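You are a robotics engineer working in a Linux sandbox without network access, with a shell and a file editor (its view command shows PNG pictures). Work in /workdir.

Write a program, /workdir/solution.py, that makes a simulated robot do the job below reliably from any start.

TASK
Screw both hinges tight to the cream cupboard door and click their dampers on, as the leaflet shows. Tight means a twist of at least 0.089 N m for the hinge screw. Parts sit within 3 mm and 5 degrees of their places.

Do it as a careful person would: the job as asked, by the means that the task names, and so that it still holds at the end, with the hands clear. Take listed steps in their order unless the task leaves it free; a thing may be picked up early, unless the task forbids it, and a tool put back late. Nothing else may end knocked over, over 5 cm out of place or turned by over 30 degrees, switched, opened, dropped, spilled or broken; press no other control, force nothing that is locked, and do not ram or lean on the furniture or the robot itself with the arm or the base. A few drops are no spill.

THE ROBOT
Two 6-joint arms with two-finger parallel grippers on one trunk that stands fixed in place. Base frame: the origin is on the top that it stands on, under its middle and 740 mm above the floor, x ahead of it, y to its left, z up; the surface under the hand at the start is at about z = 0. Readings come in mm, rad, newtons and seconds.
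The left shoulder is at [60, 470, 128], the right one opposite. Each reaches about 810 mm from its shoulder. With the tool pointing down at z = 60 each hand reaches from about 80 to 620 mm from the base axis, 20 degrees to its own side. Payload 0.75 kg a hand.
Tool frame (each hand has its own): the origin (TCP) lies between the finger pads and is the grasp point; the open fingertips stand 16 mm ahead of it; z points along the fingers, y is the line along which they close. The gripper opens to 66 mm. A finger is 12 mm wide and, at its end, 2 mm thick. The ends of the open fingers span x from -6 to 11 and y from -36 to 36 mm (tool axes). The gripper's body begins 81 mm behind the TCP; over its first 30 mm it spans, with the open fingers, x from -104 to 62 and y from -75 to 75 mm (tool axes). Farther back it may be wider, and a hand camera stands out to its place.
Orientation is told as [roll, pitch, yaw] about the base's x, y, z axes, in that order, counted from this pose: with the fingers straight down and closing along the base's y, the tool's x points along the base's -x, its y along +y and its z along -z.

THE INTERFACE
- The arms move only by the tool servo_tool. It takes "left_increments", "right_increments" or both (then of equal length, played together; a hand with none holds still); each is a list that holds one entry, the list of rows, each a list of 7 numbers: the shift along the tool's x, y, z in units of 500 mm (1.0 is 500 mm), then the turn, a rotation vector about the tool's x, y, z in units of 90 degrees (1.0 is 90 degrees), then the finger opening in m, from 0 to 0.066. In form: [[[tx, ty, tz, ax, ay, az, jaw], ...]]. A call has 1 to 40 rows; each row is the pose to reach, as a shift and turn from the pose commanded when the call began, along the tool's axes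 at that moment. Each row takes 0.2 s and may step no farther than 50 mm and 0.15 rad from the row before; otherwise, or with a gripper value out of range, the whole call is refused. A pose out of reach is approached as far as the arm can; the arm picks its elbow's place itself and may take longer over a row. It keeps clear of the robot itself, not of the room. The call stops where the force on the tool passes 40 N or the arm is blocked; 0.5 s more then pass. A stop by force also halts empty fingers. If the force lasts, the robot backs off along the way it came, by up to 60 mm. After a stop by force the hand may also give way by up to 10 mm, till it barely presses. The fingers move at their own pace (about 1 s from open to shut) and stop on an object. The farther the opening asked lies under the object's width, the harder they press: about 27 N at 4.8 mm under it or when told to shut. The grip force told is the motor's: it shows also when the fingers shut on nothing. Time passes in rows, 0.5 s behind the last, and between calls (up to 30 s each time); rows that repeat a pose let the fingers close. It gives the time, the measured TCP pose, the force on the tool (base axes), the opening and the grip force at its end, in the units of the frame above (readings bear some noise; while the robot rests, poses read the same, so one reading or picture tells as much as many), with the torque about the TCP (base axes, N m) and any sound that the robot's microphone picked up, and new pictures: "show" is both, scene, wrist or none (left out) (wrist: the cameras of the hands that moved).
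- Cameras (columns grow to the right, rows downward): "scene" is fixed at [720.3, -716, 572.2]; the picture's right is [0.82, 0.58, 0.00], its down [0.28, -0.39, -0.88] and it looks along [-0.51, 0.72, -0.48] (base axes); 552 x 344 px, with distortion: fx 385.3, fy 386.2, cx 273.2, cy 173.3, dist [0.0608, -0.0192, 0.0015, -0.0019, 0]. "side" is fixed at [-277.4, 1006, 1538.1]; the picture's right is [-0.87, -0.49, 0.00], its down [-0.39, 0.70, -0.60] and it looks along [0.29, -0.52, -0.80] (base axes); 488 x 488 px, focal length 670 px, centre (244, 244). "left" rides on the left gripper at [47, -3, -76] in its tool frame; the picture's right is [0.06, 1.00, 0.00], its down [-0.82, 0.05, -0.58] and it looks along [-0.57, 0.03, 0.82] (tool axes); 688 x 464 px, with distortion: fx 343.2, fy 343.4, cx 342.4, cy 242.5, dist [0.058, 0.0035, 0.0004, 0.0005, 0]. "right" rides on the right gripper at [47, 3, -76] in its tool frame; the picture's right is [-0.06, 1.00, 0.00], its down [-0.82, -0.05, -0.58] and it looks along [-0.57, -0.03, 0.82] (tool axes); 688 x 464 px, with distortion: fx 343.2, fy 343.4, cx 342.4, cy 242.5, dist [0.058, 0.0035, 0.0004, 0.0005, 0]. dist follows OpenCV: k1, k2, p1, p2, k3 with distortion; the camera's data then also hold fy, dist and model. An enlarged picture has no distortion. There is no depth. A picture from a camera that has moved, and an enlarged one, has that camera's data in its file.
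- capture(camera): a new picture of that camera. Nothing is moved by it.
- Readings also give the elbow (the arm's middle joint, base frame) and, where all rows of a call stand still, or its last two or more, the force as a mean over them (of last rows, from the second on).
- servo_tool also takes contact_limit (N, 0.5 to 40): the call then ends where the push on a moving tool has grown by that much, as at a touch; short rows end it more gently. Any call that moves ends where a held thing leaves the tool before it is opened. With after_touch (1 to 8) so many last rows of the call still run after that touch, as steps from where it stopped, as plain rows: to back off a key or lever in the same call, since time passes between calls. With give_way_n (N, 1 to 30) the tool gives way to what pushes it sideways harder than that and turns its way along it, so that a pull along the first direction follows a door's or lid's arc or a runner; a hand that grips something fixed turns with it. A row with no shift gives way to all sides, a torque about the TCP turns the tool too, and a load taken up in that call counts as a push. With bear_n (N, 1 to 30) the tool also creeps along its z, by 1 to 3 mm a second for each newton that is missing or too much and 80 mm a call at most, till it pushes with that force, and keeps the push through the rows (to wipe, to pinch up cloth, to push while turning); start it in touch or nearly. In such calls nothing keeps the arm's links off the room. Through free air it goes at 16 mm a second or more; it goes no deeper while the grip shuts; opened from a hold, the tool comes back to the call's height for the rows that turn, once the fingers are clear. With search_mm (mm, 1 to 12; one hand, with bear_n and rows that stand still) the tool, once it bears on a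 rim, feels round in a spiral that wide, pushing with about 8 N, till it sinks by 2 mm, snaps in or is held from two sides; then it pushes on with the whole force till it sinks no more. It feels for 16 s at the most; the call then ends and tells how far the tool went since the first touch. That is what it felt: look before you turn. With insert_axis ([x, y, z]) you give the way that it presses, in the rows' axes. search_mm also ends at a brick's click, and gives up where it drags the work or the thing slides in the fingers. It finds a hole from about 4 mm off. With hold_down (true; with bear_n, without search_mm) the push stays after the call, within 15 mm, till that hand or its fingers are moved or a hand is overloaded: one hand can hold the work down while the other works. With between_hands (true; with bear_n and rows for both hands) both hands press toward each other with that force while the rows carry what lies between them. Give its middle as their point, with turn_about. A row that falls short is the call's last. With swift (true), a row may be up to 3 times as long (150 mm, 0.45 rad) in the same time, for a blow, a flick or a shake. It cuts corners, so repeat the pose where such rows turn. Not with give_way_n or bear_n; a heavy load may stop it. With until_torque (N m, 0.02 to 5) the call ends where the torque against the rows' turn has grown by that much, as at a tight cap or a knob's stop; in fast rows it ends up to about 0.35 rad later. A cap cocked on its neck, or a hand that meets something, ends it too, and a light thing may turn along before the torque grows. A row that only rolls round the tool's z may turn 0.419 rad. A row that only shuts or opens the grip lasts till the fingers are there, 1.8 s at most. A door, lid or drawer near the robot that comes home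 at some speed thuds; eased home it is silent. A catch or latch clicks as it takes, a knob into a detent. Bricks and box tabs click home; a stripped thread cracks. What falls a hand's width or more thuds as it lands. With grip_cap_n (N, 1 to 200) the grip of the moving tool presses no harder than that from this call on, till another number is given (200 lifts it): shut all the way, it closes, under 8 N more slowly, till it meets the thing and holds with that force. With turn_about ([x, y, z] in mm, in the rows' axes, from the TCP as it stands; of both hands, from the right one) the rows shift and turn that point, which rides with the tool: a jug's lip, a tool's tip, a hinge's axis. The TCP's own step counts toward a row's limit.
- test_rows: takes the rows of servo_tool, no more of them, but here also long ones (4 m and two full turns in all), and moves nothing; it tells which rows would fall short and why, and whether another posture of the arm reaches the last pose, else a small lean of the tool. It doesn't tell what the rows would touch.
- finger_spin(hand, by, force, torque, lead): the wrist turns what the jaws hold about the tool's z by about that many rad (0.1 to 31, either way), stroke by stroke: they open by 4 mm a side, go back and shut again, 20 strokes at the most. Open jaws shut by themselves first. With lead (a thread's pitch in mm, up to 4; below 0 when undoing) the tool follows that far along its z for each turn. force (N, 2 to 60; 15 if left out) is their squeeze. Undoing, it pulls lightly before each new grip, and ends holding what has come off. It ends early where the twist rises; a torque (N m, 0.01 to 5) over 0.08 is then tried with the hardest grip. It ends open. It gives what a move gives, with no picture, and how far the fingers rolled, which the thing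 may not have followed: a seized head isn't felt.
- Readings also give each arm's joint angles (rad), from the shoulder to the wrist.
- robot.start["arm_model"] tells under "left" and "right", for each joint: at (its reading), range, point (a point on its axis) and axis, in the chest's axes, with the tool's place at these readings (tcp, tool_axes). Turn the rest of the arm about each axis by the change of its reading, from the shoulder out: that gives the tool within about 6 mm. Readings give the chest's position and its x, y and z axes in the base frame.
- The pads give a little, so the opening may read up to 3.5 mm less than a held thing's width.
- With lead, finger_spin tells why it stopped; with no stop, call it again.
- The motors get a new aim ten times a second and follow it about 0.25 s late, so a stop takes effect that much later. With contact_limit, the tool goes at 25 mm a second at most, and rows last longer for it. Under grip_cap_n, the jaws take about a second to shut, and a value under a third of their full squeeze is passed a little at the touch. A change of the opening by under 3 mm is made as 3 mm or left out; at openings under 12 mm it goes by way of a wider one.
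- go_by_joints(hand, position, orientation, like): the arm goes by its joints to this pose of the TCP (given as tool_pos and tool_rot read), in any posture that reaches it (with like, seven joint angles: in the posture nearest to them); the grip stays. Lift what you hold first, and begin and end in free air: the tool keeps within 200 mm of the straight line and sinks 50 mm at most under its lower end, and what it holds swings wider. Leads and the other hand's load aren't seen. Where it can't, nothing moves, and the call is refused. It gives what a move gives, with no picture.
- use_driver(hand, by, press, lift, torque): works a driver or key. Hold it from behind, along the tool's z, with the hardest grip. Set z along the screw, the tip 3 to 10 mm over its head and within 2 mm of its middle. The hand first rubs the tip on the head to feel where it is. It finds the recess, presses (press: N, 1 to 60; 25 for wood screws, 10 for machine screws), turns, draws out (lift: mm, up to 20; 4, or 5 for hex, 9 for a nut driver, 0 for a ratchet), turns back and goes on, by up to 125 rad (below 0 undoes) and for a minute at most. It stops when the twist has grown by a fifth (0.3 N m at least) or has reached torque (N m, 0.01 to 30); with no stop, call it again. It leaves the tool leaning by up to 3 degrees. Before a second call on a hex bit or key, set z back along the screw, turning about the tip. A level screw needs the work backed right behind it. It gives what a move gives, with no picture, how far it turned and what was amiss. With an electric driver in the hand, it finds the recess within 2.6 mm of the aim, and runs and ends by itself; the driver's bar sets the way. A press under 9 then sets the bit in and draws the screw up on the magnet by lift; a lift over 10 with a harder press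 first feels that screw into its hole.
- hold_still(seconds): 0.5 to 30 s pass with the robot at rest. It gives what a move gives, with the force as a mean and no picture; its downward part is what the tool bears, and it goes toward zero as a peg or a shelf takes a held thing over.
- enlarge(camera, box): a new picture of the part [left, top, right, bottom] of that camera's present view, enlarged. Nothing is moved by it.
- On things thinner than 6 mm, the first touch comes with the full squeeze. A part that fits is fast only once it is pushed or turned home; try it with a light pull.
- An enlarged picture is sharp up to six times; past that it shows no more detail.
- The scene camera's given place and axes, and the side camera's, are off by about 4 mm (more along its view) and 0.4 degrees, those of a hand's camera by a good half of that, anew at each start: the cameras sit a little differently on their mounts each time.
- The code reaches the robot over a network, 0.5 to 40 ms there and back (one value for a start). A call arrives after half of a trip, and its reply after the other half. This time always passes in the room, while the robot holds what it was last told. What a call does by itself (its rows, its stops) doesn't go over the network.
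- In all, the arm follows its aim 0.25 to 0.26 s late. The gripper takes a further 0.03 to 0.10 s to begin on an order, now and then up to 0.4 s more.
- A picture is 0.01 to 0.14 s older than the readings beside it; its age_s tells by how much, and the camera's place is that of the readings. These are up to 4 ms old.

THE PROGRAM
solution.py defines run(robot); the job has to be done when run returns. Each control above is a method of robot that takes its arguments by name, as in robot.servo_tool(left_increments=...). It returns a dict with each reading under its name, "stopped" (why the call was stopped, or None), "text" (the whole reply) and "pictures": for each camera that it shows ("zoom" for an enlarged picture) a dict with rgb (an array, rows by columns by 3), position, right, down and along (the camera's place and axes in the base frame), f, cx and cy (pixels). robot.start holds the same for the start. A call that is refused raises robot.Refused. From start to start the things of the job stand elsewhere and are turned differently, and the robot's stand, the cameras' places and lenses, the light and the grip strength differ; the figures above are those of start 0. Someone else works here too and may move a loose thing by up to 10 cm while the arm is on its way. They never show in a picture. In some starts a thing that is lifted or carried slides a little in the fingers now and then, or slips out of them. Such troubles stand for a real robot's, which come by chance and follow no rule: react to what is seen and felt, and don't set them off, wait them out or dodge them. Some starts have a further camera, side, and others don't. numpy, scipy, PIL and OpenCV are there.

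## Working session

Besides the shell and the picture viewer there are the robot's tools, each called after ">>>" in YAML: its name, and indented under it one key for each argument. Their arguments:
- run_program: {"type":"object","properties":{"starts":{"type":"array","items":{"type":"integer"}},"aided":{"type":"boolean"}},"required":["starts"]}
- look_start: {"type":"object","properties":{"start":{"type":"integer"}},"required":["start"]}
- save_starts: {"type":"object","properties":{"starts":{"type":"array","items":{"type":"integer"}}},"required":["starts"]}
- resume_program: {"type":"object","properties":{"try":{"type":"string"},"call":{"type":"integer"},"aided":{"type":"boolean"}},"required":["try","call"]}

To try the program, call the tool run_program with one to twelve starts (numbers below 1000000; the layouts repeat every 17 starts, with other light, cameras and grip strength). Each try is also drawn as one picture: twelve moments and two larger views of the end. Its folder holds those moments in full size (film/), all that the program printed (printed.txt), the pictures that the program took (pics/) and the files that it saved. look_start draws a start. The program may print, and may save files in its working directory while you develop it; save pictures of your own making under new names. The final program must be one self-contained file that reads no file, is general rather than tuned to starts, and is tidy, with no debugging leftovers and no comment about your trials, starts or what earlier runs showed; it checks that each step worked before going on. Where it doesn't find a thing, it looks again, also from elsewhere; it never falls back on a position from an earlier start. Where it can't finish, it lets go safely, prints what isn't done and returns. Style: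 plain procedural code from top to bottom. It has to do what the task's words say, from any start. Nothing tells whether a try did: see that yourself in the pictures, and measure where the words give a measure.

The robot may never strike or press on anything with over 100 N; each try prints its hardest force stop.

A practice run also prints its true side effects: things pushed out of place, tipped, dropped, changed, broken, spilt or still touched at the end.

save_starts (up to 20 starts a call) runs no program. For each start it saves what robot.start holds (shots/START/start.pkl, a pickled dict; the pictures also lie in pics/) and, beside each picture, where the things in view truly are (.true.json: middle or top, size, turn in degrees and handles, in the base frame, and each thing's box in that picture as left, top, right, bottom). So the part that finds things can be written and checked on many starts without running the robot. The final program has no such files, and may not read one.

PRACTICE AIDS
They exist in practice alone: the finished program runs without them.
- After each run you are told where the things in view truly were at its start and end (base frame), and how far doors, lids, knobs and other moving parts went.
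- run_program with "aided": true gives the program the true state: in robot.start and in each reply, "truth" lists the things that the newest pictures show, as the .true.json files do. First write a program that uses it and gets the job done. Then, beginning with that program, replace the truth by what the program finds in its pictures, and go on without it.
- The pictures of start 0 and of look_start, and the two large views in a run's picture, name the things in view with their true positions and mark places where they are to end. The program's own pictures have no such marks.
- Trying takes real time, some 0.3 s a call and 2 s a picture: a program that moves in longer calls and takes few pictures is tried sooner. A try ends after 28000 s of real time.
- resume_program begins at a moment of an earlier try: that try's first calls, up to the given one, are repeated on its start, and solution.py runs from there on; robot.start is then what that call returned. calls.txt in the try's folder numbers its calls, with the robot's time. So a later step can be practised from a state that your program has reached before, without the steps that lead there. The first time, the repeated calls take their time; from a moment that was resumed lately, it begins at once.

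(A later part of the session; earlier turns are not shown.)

```bash
cd /workdir && cat src/g_find.py src/i_driver.py src/z_run.py
```

```text
# ---------------------------------------------------------------- the kinds of parts, and finding them

LYING_SCREW = about_y(np.radians(-81))


def screw_grip(pitch):
    """The tool's pose on the head of a lying screw, with the fingertips just on the table."""
    return pose([0, 0, 1.4], LYING_SCREW.T @ attitude(np.pi, pitch)) @ pose([-1, 0, -11.8 - 2.6 * pitch])


def side_grips(point, pitches):
    return [pose(point, attitude(yaw, pitch)) for pitch in pitches for yaw in (np.pi, 0)]


def probes(*radii):
    """The offsets at which a place is tried, the likeliest first."""
    return np.vstack([np.zeros((1, 3))] + [ring([0, 0, 0], radius, 6)[0][[0, 3, 1, 4, 2, 5]] for radius in radii])


def slips(pivot, pitches, skews=(0,)):
    """The ways in which a part may have turned in the fingers, about its own axes."""
    return [swivelled(pose(), pivot, turn([skew, pitch, 0])) for pitch in pitches for skew in skews]


def kind_of_part(**traits):
    return dict({'odd_rests': []}, **traits, hull=np.vstack([shell(*box) for box in traits['boxes']]))


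# For each kind: its shape and how it rests; the grain of its fit; its grips, the best first; its width in the fingers and
# their opening; how it may shift in them; how far over its place it is lined up, and how exactly.
HINGE = kind_of_part(
    name='hinge', model=hinge_model, colour='metal', size=108, patch=60, grain=2.0,
    boxes=[(-18, 19, -32, 32, -2, 0), (-16, 16, -16, 16, -14, -2), (-88, -9, -8, 8, 2, HINGE_ARM_TOP)],
    rests=[pose([0, 0, 17], about_y(-0.21)), pose([0, 0, 14])], wobble=[2, 0.05, 0.08],
    grips=side_grips([-35, 0, 17], (0, 0.3, -0.3, 0.55, -0.55)), width=16.2, opening=38, touch=0,
    slips=slips([-35, 0, 7], (0, -0.12, 0.12, -0.25, 0.25)), slack=[3, 0.6, 3, 0.015, 0.1, 0.015],
    nose=[0, 0, -14], turns=[0], lead_in=14, accuracy=0.6)
SCREW = kind_of_part(
    name='screw', model=screw_model, colour='metal', size=20, patch=15, grain=0.6,
    boxes=[(-4, 4, -4, 4, -SCREW_LENGTH, HEAD_HEIGHT)],
    rests=[pose([0, 0, 4.4], LYING_SCREW)], odd_rests=[pose([0, 0, 13], about_y(-0.68))], wobble=[0.4, 0.08, 0.08],
    grips=[screw_grip(pitch) for pitch in (0.66, 0.61, 0.56, 0.3, 0)], width=7.9, opening=20, touch=2.2,
    slips=slips([0, 0, 2], [0], (0, -0.08, 0.08, -0.16, 0.16, -0.24, 0.24)), slack=[0.7, 0.7, 0.5, 0.1, 0.02, 0.1],
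    nose=[0, 0, -SCREW_LENGTH], turns=np.arange(36) * np.pi / 18, lead_in=9.5, accuracy=0.3)
DAMPER = kind_of_part(
    name='damper', model=damper_model, colour='orange', size=56, patch=27, grain=1.2,
    boxes=[(-21, 34, -11, 11, 0, DAMPER_TOP)], rests=[pose()], wobble=[0.8, 0.02, 0.02],
    grips=side_grips([0, 0, 21], (0, 0.25, -0.25, 0.5, -0.5)), width=22.3, opening=42, touch=0,
    slips=slips([0, 0, 11], (0, -0.12, 0.12, -0.25, 0.25)), slack=[3, 0.6, 2, 0.015, 0.08, 0.015],
    nose=[0, 0, 0], turns=[0], lead_in=10, accuracy=0.5)


def resting(place, yaw, rest):
    return pose(place * [1, 1, 0] + UP * FLOOR[cell_of(place)], about_z(yaw)) @ rest


def middle_of(kind, frame):
    return apply(frame, (kind['hull'].min(0) + kind['hull'].max(0)) / 2)


def whereabouts(job, kind):
    """The cells on which a loose part of this kind may lie. Metal that sticks out of a damper is its plunger."""
    return job['bench'] & ((widened(job['votes']['orange'] * job['occupied'] > 0, 14) == 0) | (kind is not SCREW))


def hint(job, kind):
    """The likeliest place on the map for a loose part of this kind that has not been tried, or None."""
    seen = np.clip(job['votes'][kind['colour']] / 2, 0, 1) * job['occupied'] * whereabouts(job, kind)
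    size = int(kind['patch'] / CELL) | 1
    alone = 1 - cv2.blur(job['occupied'].astype(np.float32), (3 * size, 3 * size))
    score = cv2.blur(seen.astype(np.float32), (size, size)) * alone * ~job['tried']
    return CELLS[np.unravel_index(score.argmax(), score.shape)] if score.max() > 0.08 else None


def thread_contrast(picture, frame):
    """How clearly the stripes of a thread show along the shank of a screw at this pose."""
    toward, along = direction(apply(inverse(frame), picture['pose'][:3, 3]) * [1, 1, 0]), np.arange(-13.5, -2.5, 0.05)
    lines = [np.outer(along, UP) + 2.3 * about_z(angle) @ toward for angle in np.linspace(-0.7, 0.7, 9)]
    shade = np.log(sample(picture['rgb'][..., 1].astype(np.float32), project(picture, apply(frame, lines))) + 12)
    ripple = np.clip(shade - ndimage.gaussian_filter1d(shade, 10), -0.1, 0.1) * np.hanning(len(along))
    waves = np.exp(2j * np.pi * along[:, None] / (THREAD_PITCH * np.array([0.95, 1, 1.05])))
    return 4 * np.median(abs(ripple @ waves), 0).max() / len(along)


def find_lying(picture, kind, frames, radius, step):
    """The pose of a part that lies near one of the frames, or None. A screw is also told by its thread."""
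    spread = [5, 5, *kind['wobble'], 0.15]
    if kind is not SCREW or picture is None:
        return match(picture, kind['model'], frames, radius, step, spread, lying=True)
    for view in (picture, roughened(picture, frames[0][:3, 3])):
        quality, frame = best_fit(view, screw_model, frames, radius, step, spread, np.eye(3), True)
        if quality > (0.34 if thread_contrast(picture, frame) > 0.026 else 0.51):
            return frame
    return None


def recognise(job, picture, kind, place, radius):
    """The pose of a part that the picture shows within a radius of a place, lying as usual or in an odd way, or None."""
    for rests in filter(None, (kind['rests'], kind['odd_rests'])):
        frames = [resting(place, yaw, rest) for yaw in np.arange(0, 2 * np.pi, 6 * kind['grain'] / kind['size']) for rest in rests]
        frame = find_lying(picture, kind, frames, radius, kind['grain'])
        if frame is not None and whereabouts(job, kind)[cell_of(apply(frame, kind['hull']))].any():
            return frame
    return None


def inspect(robot, job, kind, place, radius):
    """Looks from above for a part that lies within a radius of a place. Gives its pose, or None."""
    target = resting(place, 0, pose([0, 0, 8]))[:3, 3]
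    near = 140 + kind['size'] + radius / 2
    for arm in sorted(job['arms'].values(), key=lambda arm: norm(shoulder_of(arm) - target)):
        arm['jaw'] = 66.0
        set_calibration(arm, arm['fit'])
        park(robot, job, arm['other'])
        posts = watch_posts(job, arm, target, (near, near + 30), (0, 0.3)) or watch_posts(job, arm, target, (near, near + 90), (0, 0.7))
        if posts and travel(robot, job, arm, min((q for q, _ in posts), key=lambda q: effort(arm, q))):
            return recognise(job, zoom(robot, arm, target, radius + 0.7 * kind['size']), kind, place, radius)
    return None


def find_part(robot, job, kind):
    """The pose of a loose part of this kind. The bench is surveyed anew when the map's hints run out."""
    for attempt in range(3):
        if attempt:
            survey_again(robot, job, job['bench'])
        for _ in range(8):
            place = hint(job, kind)
            if place is None:
                break
            job['tried'] |= disc(place, kind['patch'])
            frame = inspect(robot, job, kind, place, 8 + 0.4 * kind['size'])
            if frame is not None:
                return frame
    return None


def mark(job, kind, frame, there):
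    """Enters a loose part in the map, or wipes its colour from it."""
    cells = footprint(apply(frame, kind['hull']), 5 if there else 12)
    job['votes'][kind['colour']][cells] = 3 * there
    job['occupied'] |= cells & there
    update_heights(job)


def mark_fitted(job, kind, frame):
    for box in kind['boxes']:
        corners = apply(frame, shell(*box))
        job['tall'] = np.maximum(job['tall'], footprint(corners, 3) * corners[:, 2].max())
    cells = footprint(apply(frame, kind['hull']), 6)
    job['occupied'] &= ~cells
    job['bench'] &= ~cells
    update_heights(job)
# ---------------------------------------------------------------- the electric driver

DRIVER = kind_of_part(
    name='driver', boxes=[(-21, 21, -21, 21, -34, 76), (-30, 30, -14, 14, -58, -34), (-3, 3, -3, 3, -144, -58)],
    size=220, rests=[pose([0, 0, 21], about_y(np.pi / 2))], width=41.7, opening=66, weight=3.3, nose=DRIVER_TIP, turns=np.arange(-20, 21) * 0.08, lead_in=7, accuracy=0.7)
DRIVER_GRIP = pose(rotation=attitude(0, -np.pi / 2))
SEATED = 9.8        # how far a screw goes in from where it stands


def find_handle(robot, arm, frame):
    """The pose of the standing driver near a frame, as the camera under the level hand sees it, or None."""
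    frames = [frame @ pose([ahead, 0, 0]) for ahead in (0, -6, 6)]
    return match(green_only(look(robot, arm)), handle_model, frames, 14, 1.2, [4, 4, 0.5, 0.003, 0.003, 0.05])


def bend_wrist(robot, job, arm, bent):
    """Parks the arm with its wrist bent down (1) or up (-1)."""
    return park(robot, job, arm) and (arm['bent'] == bent or swing(robot, arm, [PARKED[bent]]))


def take_driver(robot, job, arm):
    """Comes down over the standing driver with the hand level, grips its handle and draws it out of the tool block."""
    if not (park(robot, job, arm['other']) and bend_wrist(robot, job, arm, 1) and locate_driver(robot, job)
            and bend_wrist(robot, job, arm, -1)):
        return False
    turns = [job['driver'] @ pose(rotation=about_z(angle)) for angle in (0, 0.15, -0.15, 0.3, -0.3)]
    frame = next((turned for turned in turns if all(within_range(joints_for(arm, shifted(turned @ DRIVER_GRIP, UP * height)), 0.08)
                                                    for height in (0, 60, 120))), turns[0])
    above = shifted(frame @ DRIVER_GRIP, UP * 95)
    if not travel(robot, job, arm, joints_for(arm, above)):
        return False
    seen = find_handle(robot, arm, job['driver']) if slide(robot, arm, shifted(above, -UP * 40), 8) else None
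    if seen is not None:
        job['driver'], frame = (pose([*seen[:2, 3], STANDING], other[:3, :3]) for other in (job['driver'], frame))
        if all(slide(robot, arm, shifted(frame @ DRIVER_GRIP, UP * height), 8) for height in (50, 0)):
            set_jaw(robot, arm, 0)
    arm['load'], arm['held'], arm['weight'] = DRIVER, inverse(DRIVER_GRIP), DRIVER['weight']
    if holding(arm):
        job['home'] = frame
        rise(robot, arm, 100, 6)
    if not holding(arm):
        let_go(robot, arm, above[2, 3] - tool_now(arm)[2, 3])
        return False
    map_tool_block(job, BLOCK_TOP + 2)
    return True


def find_bit(picture, frames):
    """The pose of the bit near one of the frames, or None. Finds the driver's shaft first, and then where that ends."""
    shaft = match(picture, shaft_model, frames, 18, 0.45, [2, 2, 2, 0.04, 0.04, 0.04])
    if shaft is None:
        return None
    ends = [shaft @ pose(UP * shift) for shift in np.arange(-35, 25, 0.5)]
    here, beyond = (np.array([score for score, _ in search(picture, model, ends, 0, 0.4, False)])
                    for model in (point_model, beyond_point_model))
    if max(here - beyond) < 0.42:
        return None
    return fit_edges(picture, bit_model, ends[np.argmax(here - beyond)], np.repeat([1, 0.02], 3), [0.8, 0.5, 0.3], np.eye(3))[0]


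def sight_bit(robot, arm, model, landmark, radius):
    """The other hand's line of sight to the bit's tip, measured against a landmark: two points in the tool's frame, or None."""
    watcher, frame = arm['other'], load_now(arm)
    picture = zoom(robot, watcher, (landmark[:3, 3] + apply(frame, DRIVER_TIP + UP * 10)) / 2, 50)
    if not register(picture, watcher, model, landmark, radius, 0.4):
        return None
    bit = find_bit(picture, [frame @ pose(rotation=about_y(pitch)) @ pose(DRIVER_TIP) for pitch in np.arange(-4, 5) * 0.075])
    return None if bit is None else apply(inverse(tool_now(arm)), [picture['pose'][:3, 3], bit[:3, 3]])


def crossing(line, other, least_angle):
    """Where two lines, each given by two points, meet; None if they miss each other or run too much alike."""
    ways = np.array([direction(line[1] - line[0]), direction(other[1] - other[0])])
    lengths = np.linalg.lstsq(ways.T * [1, -1], other[1] - line[1], rcond=None)[0]
    ends = np.array([line[1], other[1]]) + lengths[:, None] * ways
    return ends.mean(0) if norm(ends[0] - ends[1]) < 1.6 and norm(np.cross(*ways)) > least_angle else None


def locate_bit(robot, job, arm, model, landmark, radius):
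    """Has the other hand look at the bit and a landmark from two sides, and corrects how the driver sits in the fingers."""
    watcher, target, sights, lines = arm['other'], landmark[:3, 3] + UP * 4, [], []
    set_calibration(watcher, watcher['fit'])
    posts = watch_posts(job, watcher, target, (170, 330), (0.7, 1.2))
    if len(posts) < 20:
        posts += watch_posts(job, watcher, target, (330, 560), (0.7, 1.25))
    for least_angle in np.linspace(0.62, 0.35, 7):
        if not posts:
            break
        others = np.array(sights or [sight for _, sight in posts])
        q, sight = min(posts, key=lambda post: 0.01 * effort(watcher, post[0]) + 0.3 * abs(post[1][2])
                       - norm(np.cross(others, post[1]), axis=1).mean())
        posts = [post for post in posts if norm(post[1] - sight) > 0.1]
        set_calibration(watcher, watcher['fit'])
        line = sight_bit(robot, arm, model, landmark, radius) if travel(robot, job, watcher, q) else None
        if line is None:
            continue
        for tip in (crossing(line, earlier, least_angle) for earlier in lines):
            if tip is not None and abs(norm(tip) - norm(DRIVER_TIP)) < 20:
                arm['held'] = aligned(tip, -tip, arm['held']) @ pose(-DRIVER_TIP)
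                return True
        sights, lines = sights + [sight], lines + [line]
    return False


def aim_bit(robot, job, arm, place, model, landmark, radius):
    """Holds the driver a little over a place and measures its bit there. False if it can't get there or the bit doesn't show."""
    over = shifted(place, UP * 20)
    for _ in range(3):
        if not (holding(arm) and travel(robot, job, arm, joints_for(arm, over @ inverse(arm['held'])))):
            return False
        before = nose_miss(arm, over) - tool_now(arm)[:3, 3]
        if not locate_bit(robot, job, arm, model, landmark, radius):
            return False
        if norm(nose_miss(arm, over) - tool_now(arm)[:3, 3] - before) < 8:
            break
    return True


def feed(robot, arm, place):
    """Follows the screw straight down with an even push, which sets the driver going. True when its clutch clicks."""
    arm['heard'], force = '', 8.0
    tool, point = place @ inverse(arm['held']), apply(arm['held'], DRIVER_TIP)
    for _ in range(24):
        height = nose_miss(arm, place)[2]
        q = joints_for(arm, shifted(tool, UP * (height - 2)))
        way = np.sign(joints_for(arm, shifted(tool, UP * (height - 12))) - q)
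        moved = play(robot, arm, [q + lag(arm, q, way) + strain(arm, q, -UP * force, point)] * 5)
        miss = nose_miss(arm, place)
        force += 2 * (height - miss[2] < 0.4)
        if 'click' in arm['heard'] or not moved or norm(miss[:2]) > 3.5 or miss[2] < -SEATED - 7 or force > 16:
            break
    return 'click' in arm['heard']


def draw_out(robot, arm, place):
    """Turns the driver back a little, as the twist that is left jams its bit, and lifts it off the screw."""
    for _ in range(3):
        relax(robot, arm)
        slide(robot, arm, swivelled(load_now(arm), DRIVER_TIP, about_z(0.05)) @ inverse(arm['held']))
        height = nose_miss(arm, place)[2]
        rise(robot, arm, 12, 4)
        if nose_miss(arm, place)[2] > height + 6:
            break
    rise(robot, arm, 22 - nose_miss(arm, place)[2], 6)


def drive_screw(robot, job, arm, slot):
    """Drives the screw that stands at a slot. True if it goes down all the way and the clutch clicks."""
    for attempt in range(3):
        cost, place = best_place(job, arm, DRIVER, inverse(arm['held']), pose(apply(slot, UP * HEAD_HEIGHT) - DRIVER_TIP))
        if not (cost < np.inf and park(robot, job, arm['other'])
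                and aim_bit(robot, job, arm, place, head_model, slot, 12 if attempt else 6)):
            continue
        plunge = line_up(robot, arm, place, 3)
        clicked = bool(plunge) and play(robot, arm, plunge) and feed(robot, arm, place)
        depth = -nose_miss(arm, place)[2]
        draw_out(robot, arm, place)
        if clicked and (attempt or depth > SEATED):
            return True
    return False


def return_driver(robot, job, arm):
    """Stands the driver in the tool block again. True if it is seen to stand there, free of the hand."""
    home = job['home']
    hole = pose([*home[:2, 3], BLOCK_TOP])
    over = pose(apply(hole, -DRIVER_TIP), home[:3, :3])
    for _ in range(8):
        plunge = park(robot, job, arm['other']) and aim_bit(robot, job, arm, over, block_hole_model, hole, 8) and line_up(robot, arm, over, 8)
        if not plunge:
            continue
        if play(robot, arm, plunge) and nose_miss(arm, over)[2] < -4:
            slide(robot, arm, shifted(home, -UP * 2) @ inverse(arm['held']), 4)
            if nose_miss(arm, over)[2] < -45:
                break
        relax(robot, arm)
        rise(robot, arm, 20 - nose_miss(arm, over)[2], 5)
    else:
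        return False
    let_go(robot, arm, 55)
    standing = find_handle(robot, arm, home)
    rise(robot, arm, 50, 8)
    map_tool_block(job, 230)
    bend_wrist(robot, job, arm, 1)
    return standing is not None


def put_aside(robot, job, arm):
    """Lays the driver on a free spot of the bench."""
    grip = inverse(arm['held'])
    if holding(arm) and bend_wrist(robot, job, arm, 1):
        spot = relay_way(job, DRIVER, load_now(arm), [(0, arm, grip)], None)[3]
        if spot is None or not travel(robot, job, arm, joints_for(arm, shifted(spot, UP * 25) @ grip)):
            return
        slide(robot, arm, shifted(spot, -UP * 3) @ grip, 6)
        job['tall'] = np.maximum(job['tall'], 60 * footprint(apply(spot, DRIVER['hull']), 6))
        update_heights(job)
    let_go(robot, arm)


def drive_screws(robot, job, slots):
    """Fetches the driver, drives the screws that stand at these slots and puts it back. Gives the slots that aren't done."""
    arm = job['arms']['right']
    if not any(take_driver(robot, job, arm) for _ in range(4)):
        return slots
    left = [slot for slot in slots if not drive_screw(robot, job, arm, slot)]
    if return_driver(robot, job, arm):
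        job['home'] = None
    elif arm['load']:
        put_aside(robot, job, arm)
    return left


# ---------------------------------------------------------------- the job

HINGE_SLOTS = [pose(bore + UP * 2.8) for bore in BORES[::-1]]
SCREWS_ON_HINGE = [pose(place + UP * SEATED) for place in SCREW_PLACES]
DAMPER_ON_HINGE = pose([SOCKET, 0, 10.8])


def without(slots, others):
    return [slot for slot in slots if not any(slot is other for other in others)]


def screw_is_in(robot, job, slot):
    """Whether a screw's head shows over the hole of a slot, at any height."""
    arm = min(job['arms'].values(), key=lambda arm: (arm['load'] is not None, norm(shoulder_of(arm) - slot[:3, 3])))
    set_calibration(arm, arm['fit'])
    park(robot, job, arm['other'])
    for q, _ in watch_posts(job, arm, slot[:3, 3], (160, 280), (0.5, 1.0))[:3]:
        frames = [shifted(slot, -UP * depth) for depth in np.arange(0, SEATED, 2)]
        if travel(robot, job, arm, q) and match(zoom(robot, arm, slot[:3, 3], 22), head_model, frames, 3, 0.3, [1, 1, 1, 0.1, 0.1, 0.1]) is not None:
            return True
    return False


def fasten(robot, job, slots):
    """Stands a screw in each slot and drives them all; one that falls out is stood up again. Gives the slots that aren't done."""
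    empty = slots
    for _ in range(3):
        empty = install(robot, job, SCREW, empty, start_screw)
        if not without(slots, empty):
            break
        slots = drive_screws(robot, job, without(slots, empty)) + empty
        if not slots or job['arms']['right']['load']:
            break
        for slot in without(slots, empty):
            if not screw_is_in(robot, job, slot):
                empty = empty + [slot]
                survey_again(robot, job, disc(slot[:3, 3], 130))
    return slots


def assemble(robot, job):
    """Takes the leaflet's steps in their order. Gives a list of what isn't done."""
    if not get_ready(robot, job):
        return ['anything, as the door was not found']
    hinges = without(HINGE_SLOTS, install(robot, job, HINGE, HINGE_SLOTS, fit_hinge))
    loose = fasten(robot, job, [hinge @ place for hinge in hinges for place in SCREWS_ON_HINGE])
    dampers = [hinge @ DAMPER_ON_HINGE for hinge in hinges]
    if not job['arms']['right']['load']:
        dampers = install(robot, job, DAMPER, dampers, click_damper_on)
    missing = len(HINGE_SLOTS) - len(hinges)
    counts = {'hinges to set in': missing, 'screws to tighten': len(loose) + 2 * missing, 'dampers to click on': len(dampers) + missing,
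              'drivers to put back': int(job['home'] is not None)}
    return [f'{count} {what}' for what, count in counts.items() if count]


def run(robot):
    job = new_job(robot)
    undone = assemble(robot, job)
    left, right = job['arms'].values()
    if park(robot, job, right):
        travel(robot, job, left, lookout(left, 1.0))
    print('Not done: ' + ', '.join(undone) if undone else 'Both hinges are screwed tight and both dampers are on.')
```

```bash
cd /workdir && cat src/d_parts.py; cat dev.py head.py m_full.py viz.py ed.py build.sh tr.sh
```

```text
# ---------------------------------------------------------------- the shapes of the parts

HINGE_ARM_TOP = 16.0
SOCKET = -49.7
DAMPER_TOP = 17.1
SCREW_LENGTH = 15.0
HEAD_HEIGHT = 4.0
THREAD_PITCH = 0.8
BLOCK_TOP = 70.0
DRIVER_TIP = np.array([0, 0, -144.0])       # from where its handle is gripped
STANDING = 150.0        # the height of that point while the driver stands in the tool block


def flat_edges(parts):
    points, normals = (np.vstack(column) for column in zip(*parts))
    return points, normals, np.cross(normals, UP)


def hinge_edges():
    """The edges of a hinge's upper faces. Its origin is on the flange over the cup; its arm runs along -x."""
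    half = [(19.4, 11.7), (14, 28.5), (12.5, 31), (10, 32), (1.5, 32), (-1, 30.7), (-2.2, 28.3), (-5.8, 19),
            (-15.6, 14.2), (-17.3, 12.5)]
    flange = outline([(x, -y) for x, y in half[::-1]] + half, 0, 3.0)
    pocket = outline(rectangle(-13.2, 12.2, -9.5, 9.5), 0, 3.0)
    parts = [(points[points[:, 0] > limit], normals[points[:, 0] > limit])
             for (points, normals), limit in ((flange, -17), (pocket, -6))]
    parts += [outline(rectangle(-88.3, -20.3, -8.4, 8.4), HINGE_ARM_TOP, 3.0),
              outline(rectangle(SOCKET - 7.2, SOCKET + 7.2, -4.5, 4.5), HINGE_ARM_TOP, 3.0)]
    parts += [ring(place, 3.05, 14) for place in SCREW_PLACES]
    parts += [ring([x, 0, HINGE_ARM_TOP], 3.4, 14) for x in (-66, -81)]
    return flat_edges(parts)


HINGE_EDGES = hinge_edges()


def hinge_model(eye):
    """The edges of the hinge that its own arm does not hide from an eye in its frame."""
    points = HINGE_EDGES[0]
    seen = np.ones(len(points), bool)
    for height in (2.0, 9.0, HINGE_ARM_TOP):
        passing = points + (eye - points) * (height / max(eye[2], 30.0))
        seen &= (points[:, 2] > 1) | (passing[:, 0] > -17) | (abs(passing[:, 1]) > 9.5)
    return [column[seen] for column in HINGE_EDGES]


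def silhouette(solids, eye, spacing):
    """The outline, as an eye sees it, of convex solids that are each given by their corner points."""
    view = (solids[0].mean(0) - eye) / norm(solids[0].mean(0) - eye)
    right = np.cross(view, np.eye(3)[abs(view).argmin()])
    axes = np.array([right, np.cross(view, right)]) / norm(right)

    def flat(points):
        return ((points - eye) @ axes.T / ((points - eye) @ view)[:, None] * 1000).astype(np.float32)

    hulls = [solid[cv2.convexHull(flat(solid), returnPoints=False).ravel()] for solid in solids]
    edges = []
    for hull in hulls:
        sides = np.roll(hull, -1, 0) - hull
        ends = np.cumsum(norm(sides, axis=1))
        marks = np.arange(spacing / 2, ends[-1], spacing)
        side = np.searchsorted(ends, marks)
        tangents = sides[side] / norm(sides[side], axis=1)[:, None]
        points = hull[side] + sides[side] - tangents * (ends[side] - marks)[:, None]
        others = [flat(other) for other in hulls if other is not hull]
        clear = [all(cv2.pointPolygonTest(other, tuple(p.tolist()), True) < -1 for other in others) for p in flat(points)]
        edges.append(np.c_[points, np.cross(tangents, view), tangents][clear])
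    return np.hsplit(np.vstack(edges), 3)


def turned_solid(profile):
    return np.vstack([ring([0, 0, z], radius, 16)[0] for z, radius in profile])


def box_solid(x, y, z0, z1, rounding=0.0):
    """The corner points of a box with rounded edges that stands round the z axis."""
    ball = grid(*[[-1, 0, 1]] * 3)
    ball = ball[norm(ball, axis=1) > 0]
    corners = grid([rounding - x, x - rounding], [rounding - y, y - rounding], [z0 + rounding, z1 - rounding])
    return (corners[:, None] + rounding * ball / norm(ball, axis=1)[:, None]).reshape(-1, 3)


HEAD_SOLID = turned_solid([(0, 4.5), (2.7, 4.5), (3.6, 4.0), (HEAD_HEIGHT, 3.2)])
SCREW_SOLIDS = [HEAD_SOLID, turned_solid([(0, 2.35), (1.5 - SCREW_LENGTH, 2.35), (-SCREW_LENGTH, 1.65)])]
DAMPER_SOLIDS = [box_solid(21, 11.4, 7, DAMPER_TOP, 1.6), box_solid(18, 11.4, 0, 9, 0.3),
                 turned_solid([(19, 4), (33, 4), (34, 3)]) @ about_y(np.pi / 2).T + [0, 0, 12.3]]
BIT_SOLIDS = [turned_solid([(0, 0.9), (6.5, 2.9), (23.5, 2.9)]), turned_solid([(23.5, 3.4), (60, 3.4)])]
HANDLE_SOLID = box_solid(21, 21, -34, 76, 6)


def screw_model(eye):
    """A screw's outline. Its origin is under its head, and its tip points along -z."""
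    return silhouette(SCREW_SOLIDS, eye, 0.7)


def started_model(eye):
    """What shows of a screw that stands in its hole."""
    edges = screw_model(eye)
    return [column[edges[0][:, 2] > -8] for column in edges]


def shank_model(eye):
    """What shows of a screw below the fingers that hold it."""
    edges = screw_model(eye)
    return [column[edges[0][:, 2] < -3] for column in edges]


def screw_hole_model(eye):
    """The rim of a screw's hole in the flange of a hinge."""
    return flat_edges([ring([0, 0, 0], 3.2, 36)])


def block_hole_model(eye):
    """The rim of the driver's hole in the tool block."""
    return flat_edges([ring([0, 0, 0], 5.7, 40)])


def head_model(eye):
    return silhouette([HEAD_SOLID], eye, 0.5)


def damper_model(eye):
    """A damper's outline. Its origin is under the middle of its body, and its plunger points along x."""
    return silhouette(DAMPER_SOLIDS, eye, 1.5)


def handle_model(eye):
    """The outline of the electric driver's handle, about the point where it is gripped; z runs up its shaft."""
    edges = silhouette([HANDLE_SOLID], eye, 2.5)
    return [column[edges[0][:, 2] > -26] for column in edges]


def bit_model(eye, length=26):
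    """The outline of the driver's bit. Its origin is at its point."""
    edges = silhouette(BIT_SOLIDS, eye, 0.7)
    return [column[edges[0][:, 2] < length] for column in edges]


def point_model(eye):
    return bit_model(eye, 12)


def shaft_model(eye, middle=32, reach=24):
    """The two sides of the driver's shaft, along a stretch of it."""
    edges = silhouette([turned_solid([(middle - 2 * reach, 3.1), (middle + 2 * reach, 3.1)])], eye, 0.8)
    return [column[abs(edges[0][:, 2] - middle) < reach] for column in edges]


def beyond_point_model(eye):
    """Where the sides of the shaft would show if it went on past its point."""
    return shaft_model(eye, -3, 6)


# ---------------------------------------------------------------- fitting shapes to pictures


def contrast(picture, sigma):
    """The picture's colours on a scale where equal ratios are equal steps, with hue stressed, and its roughness if it has one."""
    red, green, blue = np.log(blurred(picture['rgb'], sigma) + 12).transpose(2, 0, 1)
    colours = np.dstack([green, 2.5 * (red - green), 1.5 * (green - blue)])
    return np.dstack([0.25 * colours, blurred(picture['rough'], sigma)]) if 'rough' in picture else colours


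def roughened(picture, place):
    """Adds a map of what is not smooth in the picture. A thread at this place shows whole in it, whatever it mirrors."""
    scale, image = picture['f'] / norm(place - picture['pose'][:3, 3]), contrast(picture, 1.0)
    slopes = sum(cv2.Sobel(image, cv2.CV_32F, *order, scale=0.125) ** 2 for order in ((1, 0), (0, 1)))
    slope = blurred(np.sqrt(slopes @ [1, 0.3, 0.3]), 0.08 * scale)
    rough = slope ** 4 / (slope ** 4 + max(3 * np.median(slope), 0.1 / scale) ** 4)
    brush = cv2.getStructuringElement(cv2.MORPH_ELLIPSE, (int(0.7 * scale) | 1,) * 2)
    return dict(picture, rough=cv2.erode(cv2.morphologyEx(rough, cv2.MORPH_CLOSE, brush), brush))


def green_only(picture):
    """The picture with all that is green in white, and all else in black."""
    red, green, blue = np.log(blurred(picture['rgb'], 0.8) + 8).transpose(2, 0, 1)
    greenness = np.clip(np.minimum(green - red - 0.12, 2 * (green - blue) + 0.05) / 0.25, 0, 1)
    return dict(picture, rgb=np.dstack([40 * np.exp(1.5 * greenness)] * 3))


def edge_pixels(picture, model, frame):
    """The model's edge points in its own frame, their pixels and their normals in the picture."""
    local, normals, tangents = model(apply(inverse(frame), picture['pose'][:3, 3]))
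    return (local, *edge_normals(picture, apply(frame, local), normals @ frame[:3, :3].T, tangents @ frame[:3, :3].T))


def fit_edges(picture, model, frame, spread, reaches, axes):
    """Moves a frame till its model's edges lie on those in the picture.

    spread tells how far the frame may be off along and about the given axes; reaches are in mm.
    Returns the frame and the share of the edges in view that were found.
    """
    image, change, share = contrast(picture, 1.0), np.zeros(6), 0.0

    def moved(values):
        return nudged(frame, ((values * spread).reshape(2, 3) @ axes.T).ravel())

    for reach in reaches:
        local, pixels, across = edge_pixels(picture, model, moved(change))
        scale = picture['f'] / np.mean((apply(moved(change), local) - picture['pose'][:3, 3]) @ picture['pose'][:3, 2])
        span = max(reach * scale, 2.0)
        offsets = np.linspace(-span, span, int(4 * span) + 1)
        line = pixels[:, None] + offsets[:, None] * across[:, None]
        step = norm(sample(image, line + 1.2 * across[:, None]) - sample(image, line - 1.2 * across[:, None]), axis=-1)
        offset, strength = peaks(np.minimum(step, 0.15 + 0.3 * step) * (1 - 0.5 * (offsets / span) ** 2), offsets)
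        visible = sample(picture['free'], line[:, [0, -1]]).min(1) > 0.9
        good = visible & (strength > 0.04) & (abs(offset) < 0.9 * span)
        if good.sum() < 12:
            return frame, 0.0
        seen = pixels + offset[:, None] * across

        def errors(values):
            return ((project(picture, apply(moved(values), local[good])) - seen[good]) * across[good]).sum(1) / scale

        def cost(values):
            miss = errors(values) / (reach / 4)
            return np.r_[np.sign(miss) * np.sqrt(np.log1p(miss ** 2)), values]

        change = least_squares(cost, change, max_nfev=10).x
        share = np.sum(abs(errors(change)) < 0.6 * span / scale) / visible.sum()
    return moved(change), share


def edge_maps(picture, shrink):
    """How clear an edge the shrunk picture has at each pixel, for eight directions of its normal."""
    image = cv2.resize(contrast(picture, max(0.6, 0.6 * shrink)), None, fx=1 / shrink, fy=1 / shrink, interpolation=cv2.INTER_AREA)
    free = cv2.resize(picture['free'].astype(np.float32), image.shape[1::-1], interpolation=cv2.INTER_AREA)
    dx, dy = (cv2.Sobel(image, cv2.CV_32F, *order, scale=0.125) for order in ((1, 0), (0, 1)))
    slopes = np.array([norm(dx * np.cos(a) + dy * np.sin(a), axis=-1) for a in np.arange(8) * np.pi / 8])
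    clear = np.maximum(slopes - 1.5 * np.roll(slopes, 4, 0), 0)
    return clear / (clear + 0.03) * free


def search(picture, model, frames, radius, step, lying):
    """Slides each frame's model about the picture by up to radius mm. Gives a score and a frame for each.

    A frame that is lying keeps its height; any other keeps its distance from the camera.
    """
    eye, along = picture['pose'][:3, 3], picture['pose'][:3, 2]
    middle = model(apply(inverse(frames[0]), eye))[0].mean(0)
    scale = picture['f'] / max((apply(frames[0], middle) - eye) @ along, 30)
    shrink = max(1.0, step * scale)
    half = int(radius * scale / shrink) + 1
    maps = np.pad(edge_maps(picture, shrink), ((0, 0), (half, half), (half, half)))
    size, results = 2 * half + 1, []
    for frame in frames:
        local, pixels, across = edge_pixels(picture, model, frame)
        ways = np.round(np.arctan2(across[:, 1], across[:, 0]) * 8 / np.pi).astype(int) % 8
        total = np.zeros((size, size), np.float32)
        for (x, y), way in zip(np.round((pixels + 0.5) / shrink - 0.5).astype(int), ways):
            if 0 <= y <= maps.shape[1] - size and 0 <= x <= maps.shape[2] - size:
                total += maps[way, y:y + size, x:x + size]
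        offset = (np.array(np.unravel_index(total.argmax(), total.shape))[::-1] - half) * shrink
        centre = apply(frame, middle)
        pixel = project(picture, centre) + offset
        found = on_plane(picture, pixel, centre[2]) if lying else eye + rays(picture, pixel) * ((centre - eye) @ along)
        in_view = max(sample(picture['free'], pixels + offset).sum(), 0.6 * len(local))
        results.append((total.max() / in_view, shifted(frame, found[0] - centre)))
    return results


def best_fit(picture, model, frames, radius, step, spread, axes, lying):
    """How well the model fits the picture near one of the frames at best, and its pose there."""
    fits = []
    for _, frame in sorted(search(picture, model, frames, radius, step, lying), key=lambda result: -result[0])[:3]:
        frame, share = fit_edges(picture, model, frame, np.array(spread), step * np.array([3.0, 1.6, 0.9, 0.6]), axes)
        fits.append((share * search(picture, model, [frame], 0, step, lying)[0][0], frame))
    return max(fits, key=lambda fit: fit[0])


def match(picture, model, frames, radius, step, spread, axes=np.eye(3), lying=False):
    """The pose near one of the frames at which the model shows in the picture, or None. step is its grain, in mm."""
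    if picture is None:
        return None
    quality, frame = best_fit(picture, model, frames, radius, step, spread, axes, lying)
    return frame if quality > 0.36 else None


def register(picture, arm, model, frame, radius, step):
    """Shifts the arm's calibration and its picture till a thing that is known to be at this pose shows there."""
    found = match(picture, model, [frame], radius, step, [1, 1, 1, 0, 0, 0])
    if found is not None:
        sight, error = direction((frame - picture['pose'])[:3, 3]), (found - frame)[:3, 3]
        arm['base'] = shifted(arm['base'], sight * (error @ sight) - error)
        picture['pose'] = camera_now(arm)
    return found is not None


def placed_by_two_views(first, frame, second, again, length):
    """The pose of a rod that shows at a frame in one picture, moved along the lines of sight till it lines up in another too."""
    eye, other_eye = first['pose'][:3, 3], second['pose'][:3, 3]
    across = np.cross(again[:3, 2], again[:3, 3] - other_eye)
    start, end = (eye + sight * (across @ (other_eye - eye)) / (across @ sight)
                  for sight in apply(frame, [[0, 0, 0], [0, 0, length]]) - eye)
    return aligned(start, (end - start) / length, frame)
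# ---- dev only
import pickle, time, os
np.set_printoptions(precision=2,suppress=True,linewidth=200)
LOG=[]; PICS=[]
class Spy:
    def __init__(s,robot,n=0): s.r=robot; s.start=robot.start; s.Refused=robot.Refused; s.n=n; s.truth=robot.start.get('truth'); s.t=robot.start.get('time')
    def __getattr__(s,name):
        def f(**k):
            s.n+=1
            r=getattr(s.r,name)(**k)
            if 'time' in r: s.t=r['time']
            if s.n>1600: raise RuntimeError('too long')
            LOG.append((s.n,name,k,{a:b for a,b in r.items() if a not in('pictures',)}))
            return r
        return f
def keep(robot,tag,p,**k):
    if p is not None: PICS.append(dict(p,tag=tag,n=robot.n,free=p['free'].astype(np.uint8),**k))
    return p
def save(robot,name,state):
    for a in state['arms'].values(): a['kind']=a['load']; a['load']=a['load'] and dict(name=a['load']['name'])
    kinds=[a.pop('kind') for a in state['arms'].values()]
    pickle.dump((robot.n,state,{k:{a:b for a,b in v.items()} for k,v in robot.start['pictures'].items()}),open(f'{name}.pkl','wb')); print('%s@%d'%(name,robot.n),end=' ')
    for a,k in zip(state['arms'].values(),kinds): a['load']=k
def load(robot,path):
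    n,state,pics=pickle.load(open('/workdir/'+path,'rb')); robot.n=n; robot.start=dict(robot.start,pictures=pics); rekind(state); return state
def dump():
    pickle.dump(LOG,open('log.pkl','wb')); pickle.dump(PICS,open('pics.pkl','wb'))
def say(robot,arm,tag='',goal=None,point=(0,0,16)):
    r=arm['reply']; h=arm['side']; t=tool_now(arm)
    print(robot.n,tag,h[0],'p',apply(t,point),'' if goal is None else 'miss %s %s'%(apply(t,point)-apply(goal,point),np.degrees(gap(t,goal)[3:])),'F',r[h+'_ft_force'],'w',r[h+'_grip_width'],r[h+'_gripper_force'],r['stopped'] or '')
rad=np.radians

def spy_on(robot):
    """keeps every hand picture, tagged by its caller"""
    import sys
    g=globals(); dress0=g['dress']
    def dress1(p,arm):
        out=dict(dress0(p,arm),n=robot.n)
        PICS.append(dict(out,rgb=cv2.imencode('.jpg',out['rgb'],[cv2.IMWRITE_JPEG_QUALITY,97,cv2.IMWRITE_JPEG_SAMPLING_FACTOR,cv2.IMWRITE_JPEG_SAMPLING_FACTOR_444])[1],free=np.packbits(out['free']>0.5),tag=sys._getframe(2).f_code.co_name,n=robot.n,side=arm['side'],q=arm['q'],width=arm['width'],cream=arm.get('cream'),tool=tool_now(arm)))
        return out
    g['dress']=dress1
def show(v):
    if isinstance(v,np.ndarray) and v.shape==(4,4): return '<%s z%s>'%(v[:3,3].round(1),v[:3,2])
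    if isinstance(v,dict): return v.get('name') or v.get('side','job')[0]
    if isinstance(v,(tuple,list)): return '('+' '.join(show(x) for x in v[:5])+')' if len(v)<6 else '[%d]'%len(v)
    if isinstance(v,(float,np.floating)): return '%.2f'%v
    return str(v)
OUT=[]
def note(*a): OUT.append(' '.join(x if isinstance(x,str) else show(x) for x in a))
def trace(robot):
    """logs the main steps to trace.txt"""
    g=globals()
    def wrap_(name,after):
        if name not in g: return
        f=g[name]
        def w(*a,**k):
            n=robot.n; r=f(*a,**k); x=after(r,*a,**k)
            if x is not None: note('%d-%d'%(n,robot.n),name,*x)
            return r
        g[name]=w
    def fit_note(r,p,model,frames,radius,step,spread,axes,lying):
        for P in PICS[-2:]:
            if P['n']==p.get('n'): P.setdefault('fits',[]).append((model.__name__,r[0],P['pose']@inverse(p['pose'])@r[1],frames[0]))
        return model.__name__,'q',r[0],r[1],'d',gap(r[1],frames[0])[:3] if len(frames)<8 else ''
    wrap_('best_fit',fit_note)
    wrap_('hint',lambda r,j,k:(k,r))
    wrap_('survey_again',lambda r,*a:('',))
    wrap_('travel',lambda r,ro,j,a,q:None if r else ('FAILED',a,q,a['reply']['stopped']))
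    wrap_('play',lambda r,ro,a,aims:None if r else ('STOP',a,a['reply']['stopped'],[k for k in a['reply'] if 'reach' in k],apply(tool_now(a),[0,0,16]),a['width']))
    wrap_('hover',lambda r,ro,a,goal,pt,*x:(a,r is not None,'at',apply(tool_now(a),pt),'miss',apply(tool_now(a),pt)-apply(goal,pt)))
    def held(a): return 'held',a['held'][:3,3],'p%.0f'%np.degrees(np.arctan2(-a['held'][0,2],-a['held'][2,2])),'skew%.0f'%np.degrees(a['held'][1,2]),'w',a['width']
    wrap_('find_load',lambda r,p,a,m:(a,r,*held(a),'at',load_now(a)[:3,3]))
    wrap_('register',lambda r,p,a,*x:(a,r,a['base'][:3,3]-(pose(a['fit'][12:15]*CALIBRATION_SPREAD[12:15],turn(a['fit'][15:]*CALIBRATION_SPREAD[15:]))@a['first base'])[:3,3]))
    wrap_('sight_screw',lambda r,ro,a,h:(a,'blind',r,*held(a),'tip',apply(load_now(a),[0,0,-15])-h[:3,3],'axis',load_now(a)[:3,2]))
    wrap_('post_watcher',lambda r,ro,j,w,t,e:(w,r,camera_now(w)[:3,3]-t,e-t))
    wrap_('choose_way',lambda r,*a:(r[0],r[2]))
    wrap_('pick',lambda r,ro,j,a,k,f,gr:(a,k,r,f[:3,3],'w',a['width']))
    for nm in ('push_screw_in','start_screw','fit_hinge','click_damper_on','set_in'): wrap_(nm,lambda r,ro,j,a,*x:(a,r,x[-1][:3,3] if nm!='set_in' and hasattr(x[-1],'shape') else '',a['heard']))
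    wrap_('find_handle',lambda r,ro,a,f:(r,'' if r is None else gap(r,f)[:3],'' if r is None else np.degrees(gap(r,f)[3:]),'tool',tool_now(a)[:3,3]))
    wrap_('check_driver',lambda r,ro,a:(r,'grip',a['held'][:3,3],'tip',apply(a['held'],DRIVER_TIP),a['width']))
    wrap_('sight_bit',lambda r,ro,a,m,s,rr:(None if r is None else r[1],camera_now(a['other'])[:3,3]-s[:3,3]))
    wrap_('locate_bit',lambda r,ro,j,a,m,s,rr:(r,apply(a['held'],DRIVER_TIP),'tip',apply(load_now(a),DRIVER_TIP)-s[:3,3]))
    for nm in ('put_aside','screw_is_in','take_driver','return_driver','drive_screw','bend_wrist','locate_driver'): wrap_(nm,lambda r,*a:(r,))
    wrap_('draw_out',lambda r,ro,a,p:(nose_miss(a,p),a['reply']['right_ft_force']))
    wrap_('relay_way',lambda r,*a:(r[0],r[1],r[3]))
    wrap_('lay_down',lambda r,*a:(r,))
    wrap_('rise',lambda r,ro,a,h,*x:None)
    wrap_('seen_near',lambda r,ro,a,k,s:(None if r is None else gap(r,s),))
    wrap_('install',lambda r,ro,j,k,s,f:(k,'left',len(r),'t',robot.t))
    play0=g['play']
    import sys
    def play1(ro,a,aims):
        r=play0(ro,a,aims); who=sys._getframe(1).f_code.co_name
        if who in ('set_in','push_screw_in','pick','press_till_snap','feed','return_driver','drive_screw','click_damper_on'):
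            note(str(robot.n),'  play in',who,'nose',apply(tool_now(a)@a['held'],a['load']['nose']) if a['load'] else '','tips',apply(tool_now(a),[0,0,16]),'F',a['reply'][a['side']+'_ft_force'],a['heard'])
        return r
    g['play']=play1
def upgrade(job,hinges=True):
    L,R=job['arms']['left'],job['arms']['right']; L['other'],R['other']=R,L
    for a in job['arms'].values():
        if len(a['fit'])==24: a['fit']=np.delete(a['fit'],range(6,12)); a['failures']=[]; calibrate(a)
    if hinges:
        job['tall'][(job['tall']<40)]=0
        for s in HINGE_SLOTS: mark_fitted(job,HINGE,s)
    update_heights(job); return job
def rekind(job):
    for a in job['arms'].values():
        if a['load']: a['load']=globals()[a['load']['name'].upper()]
real_run=run
def saving(robot):
    g=globals()
    def after(name,tag):
        f=g[name]
        def w(ro,job,*a):
            r=f(ro,job,*a); t=tag(*a); note('##',t,str(robot.n))
            if not os.path.exists(t+'.pkl'): save(robot,t,job)
            return r
        g[name]=w
    after('get_ready',lambda:'cal'); after('install',lambda k,*a:k['name']+'s'); after('drive_screws',lambda *a:'driven')
def run(robot):
    robot=Spy(robot); spy_on(robot); trace(robot); saving(robot)
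    try: main(robot)
    finally: dump(); open('trace.txt','w').write('\n'.join(OUT)+'\n')
def revive(robot,run,name='screws'):
    """job state at the resumed moment of a run, from its log"""
    import re
    job=load(robot,'runs/%s/%s.pkl'%(run,name)); L=pickle.load(open('/workdir/runs/%s/log.pkl'%run,'rb')); aims={}
    for n,nm,k,r in L:
        if nm=='go_by_joints': aims[k['hand']]=pose(k['position'],Rotation.from_euler('xyz',k['orientation']).as_matrix()@DOWN)
        if nm=='servo_tool':
            s=list(k)[0].split('_')[0]; row=np.array(k[s+'_increments'][0][-1]); job['arms'][s]['jaw']=row[6]*1000
            if s in aims: aims[s]=aims[s]@pose(row[:3]*500,turn(row[3:6]*np.pi/2))
        if r.get('time')==robot.start['time']: break
    robot.n=n; take_readings(job['arms']['left'],r)
    for s,a in job['arms'].items(): a['aim']=backward(s,aims[s],a['bent'])
    arm=job['arms']['right']; tip=None
    for l in open('/workdir/runs/%s/trace.txt'%run):
        m=re.match(r'\d+-(\d+) locate_bit True \[(.*?)\]',l)
        if m and int(m.group(1))<=n: tip=np.array(m.group(2).split(),float)
    if tip is not None and arm['width']<45:
        arm['load'],arm['weight']=DRIVER,DRIVER['weight']; arm['held']=aligned(tip,-tip,inverse(DRIVER_GRIP))@pose(-DRIVER_TIP); job['home']=job['driver']; map_tool_block(job,BLOCK_TOP+2)
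    return job
SCREW_SLOTS=[h@p for h in HINGE_SLOTS for p in SCREWS_ON_HINGE]
DAMPER_SLOTS=[h@DAMPER_ON_HINGE for h in HINGE_SLOTS]
SCREW_SLOTS=[h@p for h in HINGE_SLOTS for p in SCREWS_ON_HINGE]
DAMPER_SLOTS=[h@DAMPER_ON_HINGE for h in HINGE_SLOTS]
def main(robot): real_run(robot)
from lib import *
def unpack(p):
    if p['rgb'].ndim==3: return p
    rgb=cv2.imdecode(p['rgb'],1); return dict(p,rgb=rgb,free=np.unpackbits(p['free'])[:rgb.shape[0]*rgb.shape[1]].reshape(rgb.shape[:2]).astype(np.float32))
def pics(run,tag=None): return [unpack(p) for p in pickle.load(open(f'runs/{run}/pics.pkl','rb')) if tag is None or p['tag'] in (tag if isinstance(tag,(list,tuple)) else [tag])]
def sheet(ims,cols=2,scale=1.,out='v/a.png'):
    ims=[cv2.resize(np.ascontiguousarray(i),None,fx=scale,fy=scale,interpolation=cv2.INTER_CUBIC if scale>1 else cv2.INTER_AREA) for i in ims]
    h=max(i.shape[0] for i in ims); w=max(i.shape[1] for i in ims); rows=(len(ims)+cols-1)//cols
    M=np.zeros((rows*h,cols*w,3),np.uint8)
    for k,i in enumerate(ims): M[k//cols*h:k//cols*h+i.shape[0],k%cols*w:k%cols*w+i.shape[1]]=i if i.ndim==3 else i[...,None]
    cv2.imwrite(out,M[...,::-1])
def dots(p,P,col=(0,255,0),im=None,r=1):
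    im=p['rgb'].copy() if im is None else im
    for u in project(p,P).reshape(-1,2):
        if abs(u).max()<5000: cv2.circle(im,tuple((u*16).astype(int).tolist()),int(r*16),col,-1,cv2.LINE_AA,4)
    return im
def flat(p,F,x0,x1,y0,y1,s=8,g=10):
    xs=np.arange(x0,x1,1/s); ys=np.arange(y1,y0,-1/s); X,Y=np.meshgrid(xs,ys)
    im=np.ascontiguousarray(sample(p['rgb'],project(p,apply(F,np.stack([X,Y,0*X],-1)))))
    if g:
        for x in np.arange(np.ceil(x0/g)*g,x1,g):
            for y in np.arange(np.ceil(y0/g)*g,y1,g): cv2.drawMarker(im,(int(round((x-x0)*s)),int(round((y1-y)*s))),(0,255,0),cv2.MARKER_CROSS,15 if x==0 and y==0 else 5)
    return im
def tri(obs):
    A=np.zeros((3,3));b=np.zeros(3);L=[]
    for p,u in obs:
        d=rays(p,u)[0]; d/=norm(d); M=np.eye(3)-np.outer(d,d); A+=M; b+=M@p['pose'][:3,3]; L.append((M,p['pose'][:3,3]))
    x=np.linalg.solve(A,b); return x,[round(norm(M@(x-o)),2) for M,o in L]
def state(run,name): return pickle.load(open(f'runs/{run}/{name}.pkl','rb'))[1]
def hmap(H):
    lv=np.digitize(H,[1,13,19,23,33,46,76,121,181,236]); pal=np.array([[0,0,0],[0,0,200],[60,60,60],[0,140,255],[0,220,220],[0,220,0],[200,220,0],[255,160,0],[255,60,0],[255,0,200],[255,255,255]],np.uint8)
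    return pal[lv][::-1,::-1]
import json,glob
def truths(s):
    th={}
    for f in glob.glob(f'shots/{s}/pics/*.true.json'):
        for t in json.load(open(f))['things']: th[(t['name'],tuple(t['centre']))]=t
    T=list(th.values()); d=[t for t in T if t['name']=='cupboard door'][0]['centre']
    for t in T: t['p']=np.array(t['centre'])-[d[0],d[1],0]
    return T,d
def replay(run):
    j=state(run,'cal')
    for a in j['arms'].values(): calibrate(a)
    j.update(tall=np.full(FLOOR.shape, TALL), occupied=np.ones(FLOOR.shape, bool), sightings=np.zeros(FLOOR.shape),votes={colour: np.zeros(FLOOR.shape) for colour in COLOUR_HEIGHTS})
    left, right = j['arms'].values()
    ahead, aside, _ = np.moveaxis(apply(inverse(left['base']), CELLS), -1, 0)
    j['bench'] = ((ahead > 30) & (ahead < 720) & (abs(aside) < 620) & (disc(shoulder_of(left), 680) | disc(shoulder_of(right), 680) | (FLOOR > 0)))
    for p in pics(run,'survey'):
        a=j['arms'][p['side']]; p['pose']=tool_at(a,p['q'])@a['mount']; note_picture(j,a,p)
    map_tall_things(j); return j
def vmap(j,T=()):
    im=hmap(j['heights'])[::-1,::-1]//2
    m=j['votes']['metal']*j['occupied']; o=j['votes']['orange']*j['occupied']
    im[m>0]=(200,200,0); im[m>1]=(255,255,255); im[o>0]=(255,0,0); im[~j['bench']]//=2
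    im=np.ascontiguousarray(im)
    for t in T:
        if t['name']=='hinge screw': cv2.circle(im,tuple(int(v) for v in cell_of(t['p'])[::-1]),8,(0,255,0),1)
    return im[::-1,::-1]
def at_call(run,n,name='screws'):
    class Ro: pass
    ro=Ro(); r=[x for m,_,_,x in pickle.load(open(f'runs/{run}/log.pkl','rb')) if m<=n and 'time' in x][-1]; ro.start=r
    job=revive(ro,run,name)
    for a in job['arms'].values(): calibrate(a)
    return job
def sub(path,old,new,count=1):
    s=open(path).read(); assert old in s,(path,old); open(path,'w').write(s.replace(old,new) if count==0 else s.replace(old,new,count))
def between(path,a,b,new):
    s=open(path).read(); i=s.index(a); j=s.index(b,i) if b else len(s); open(path,'w').write(s[:i]+new+s[j:])
A,B,C,D,R,F,G,H,I,Z=['src/%s.py'%n for n in 'a_geometry b_motion c_door d_parts e_room f_survey g_find h_handle i_driver z_run'.split()]
cd /workdir; cat src/[a-z]_*.py dev.py m.py > solution.py; cat src/[a-z]_*.py dev.py head.py > lib.py; python3 -c "import solution"
# tr.sh run from to [width] [extra-exclude]
awk -F'[- ]' -v a=$2 -v b=$3 '$1>=a && $1<=b' runs/$1/trace.txt | grep -v -E "best_fit|hover|register|find_load|play in feed|post_watcher|sight_bit${5:+|$5}" | cut -c1-${4:-150}
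```

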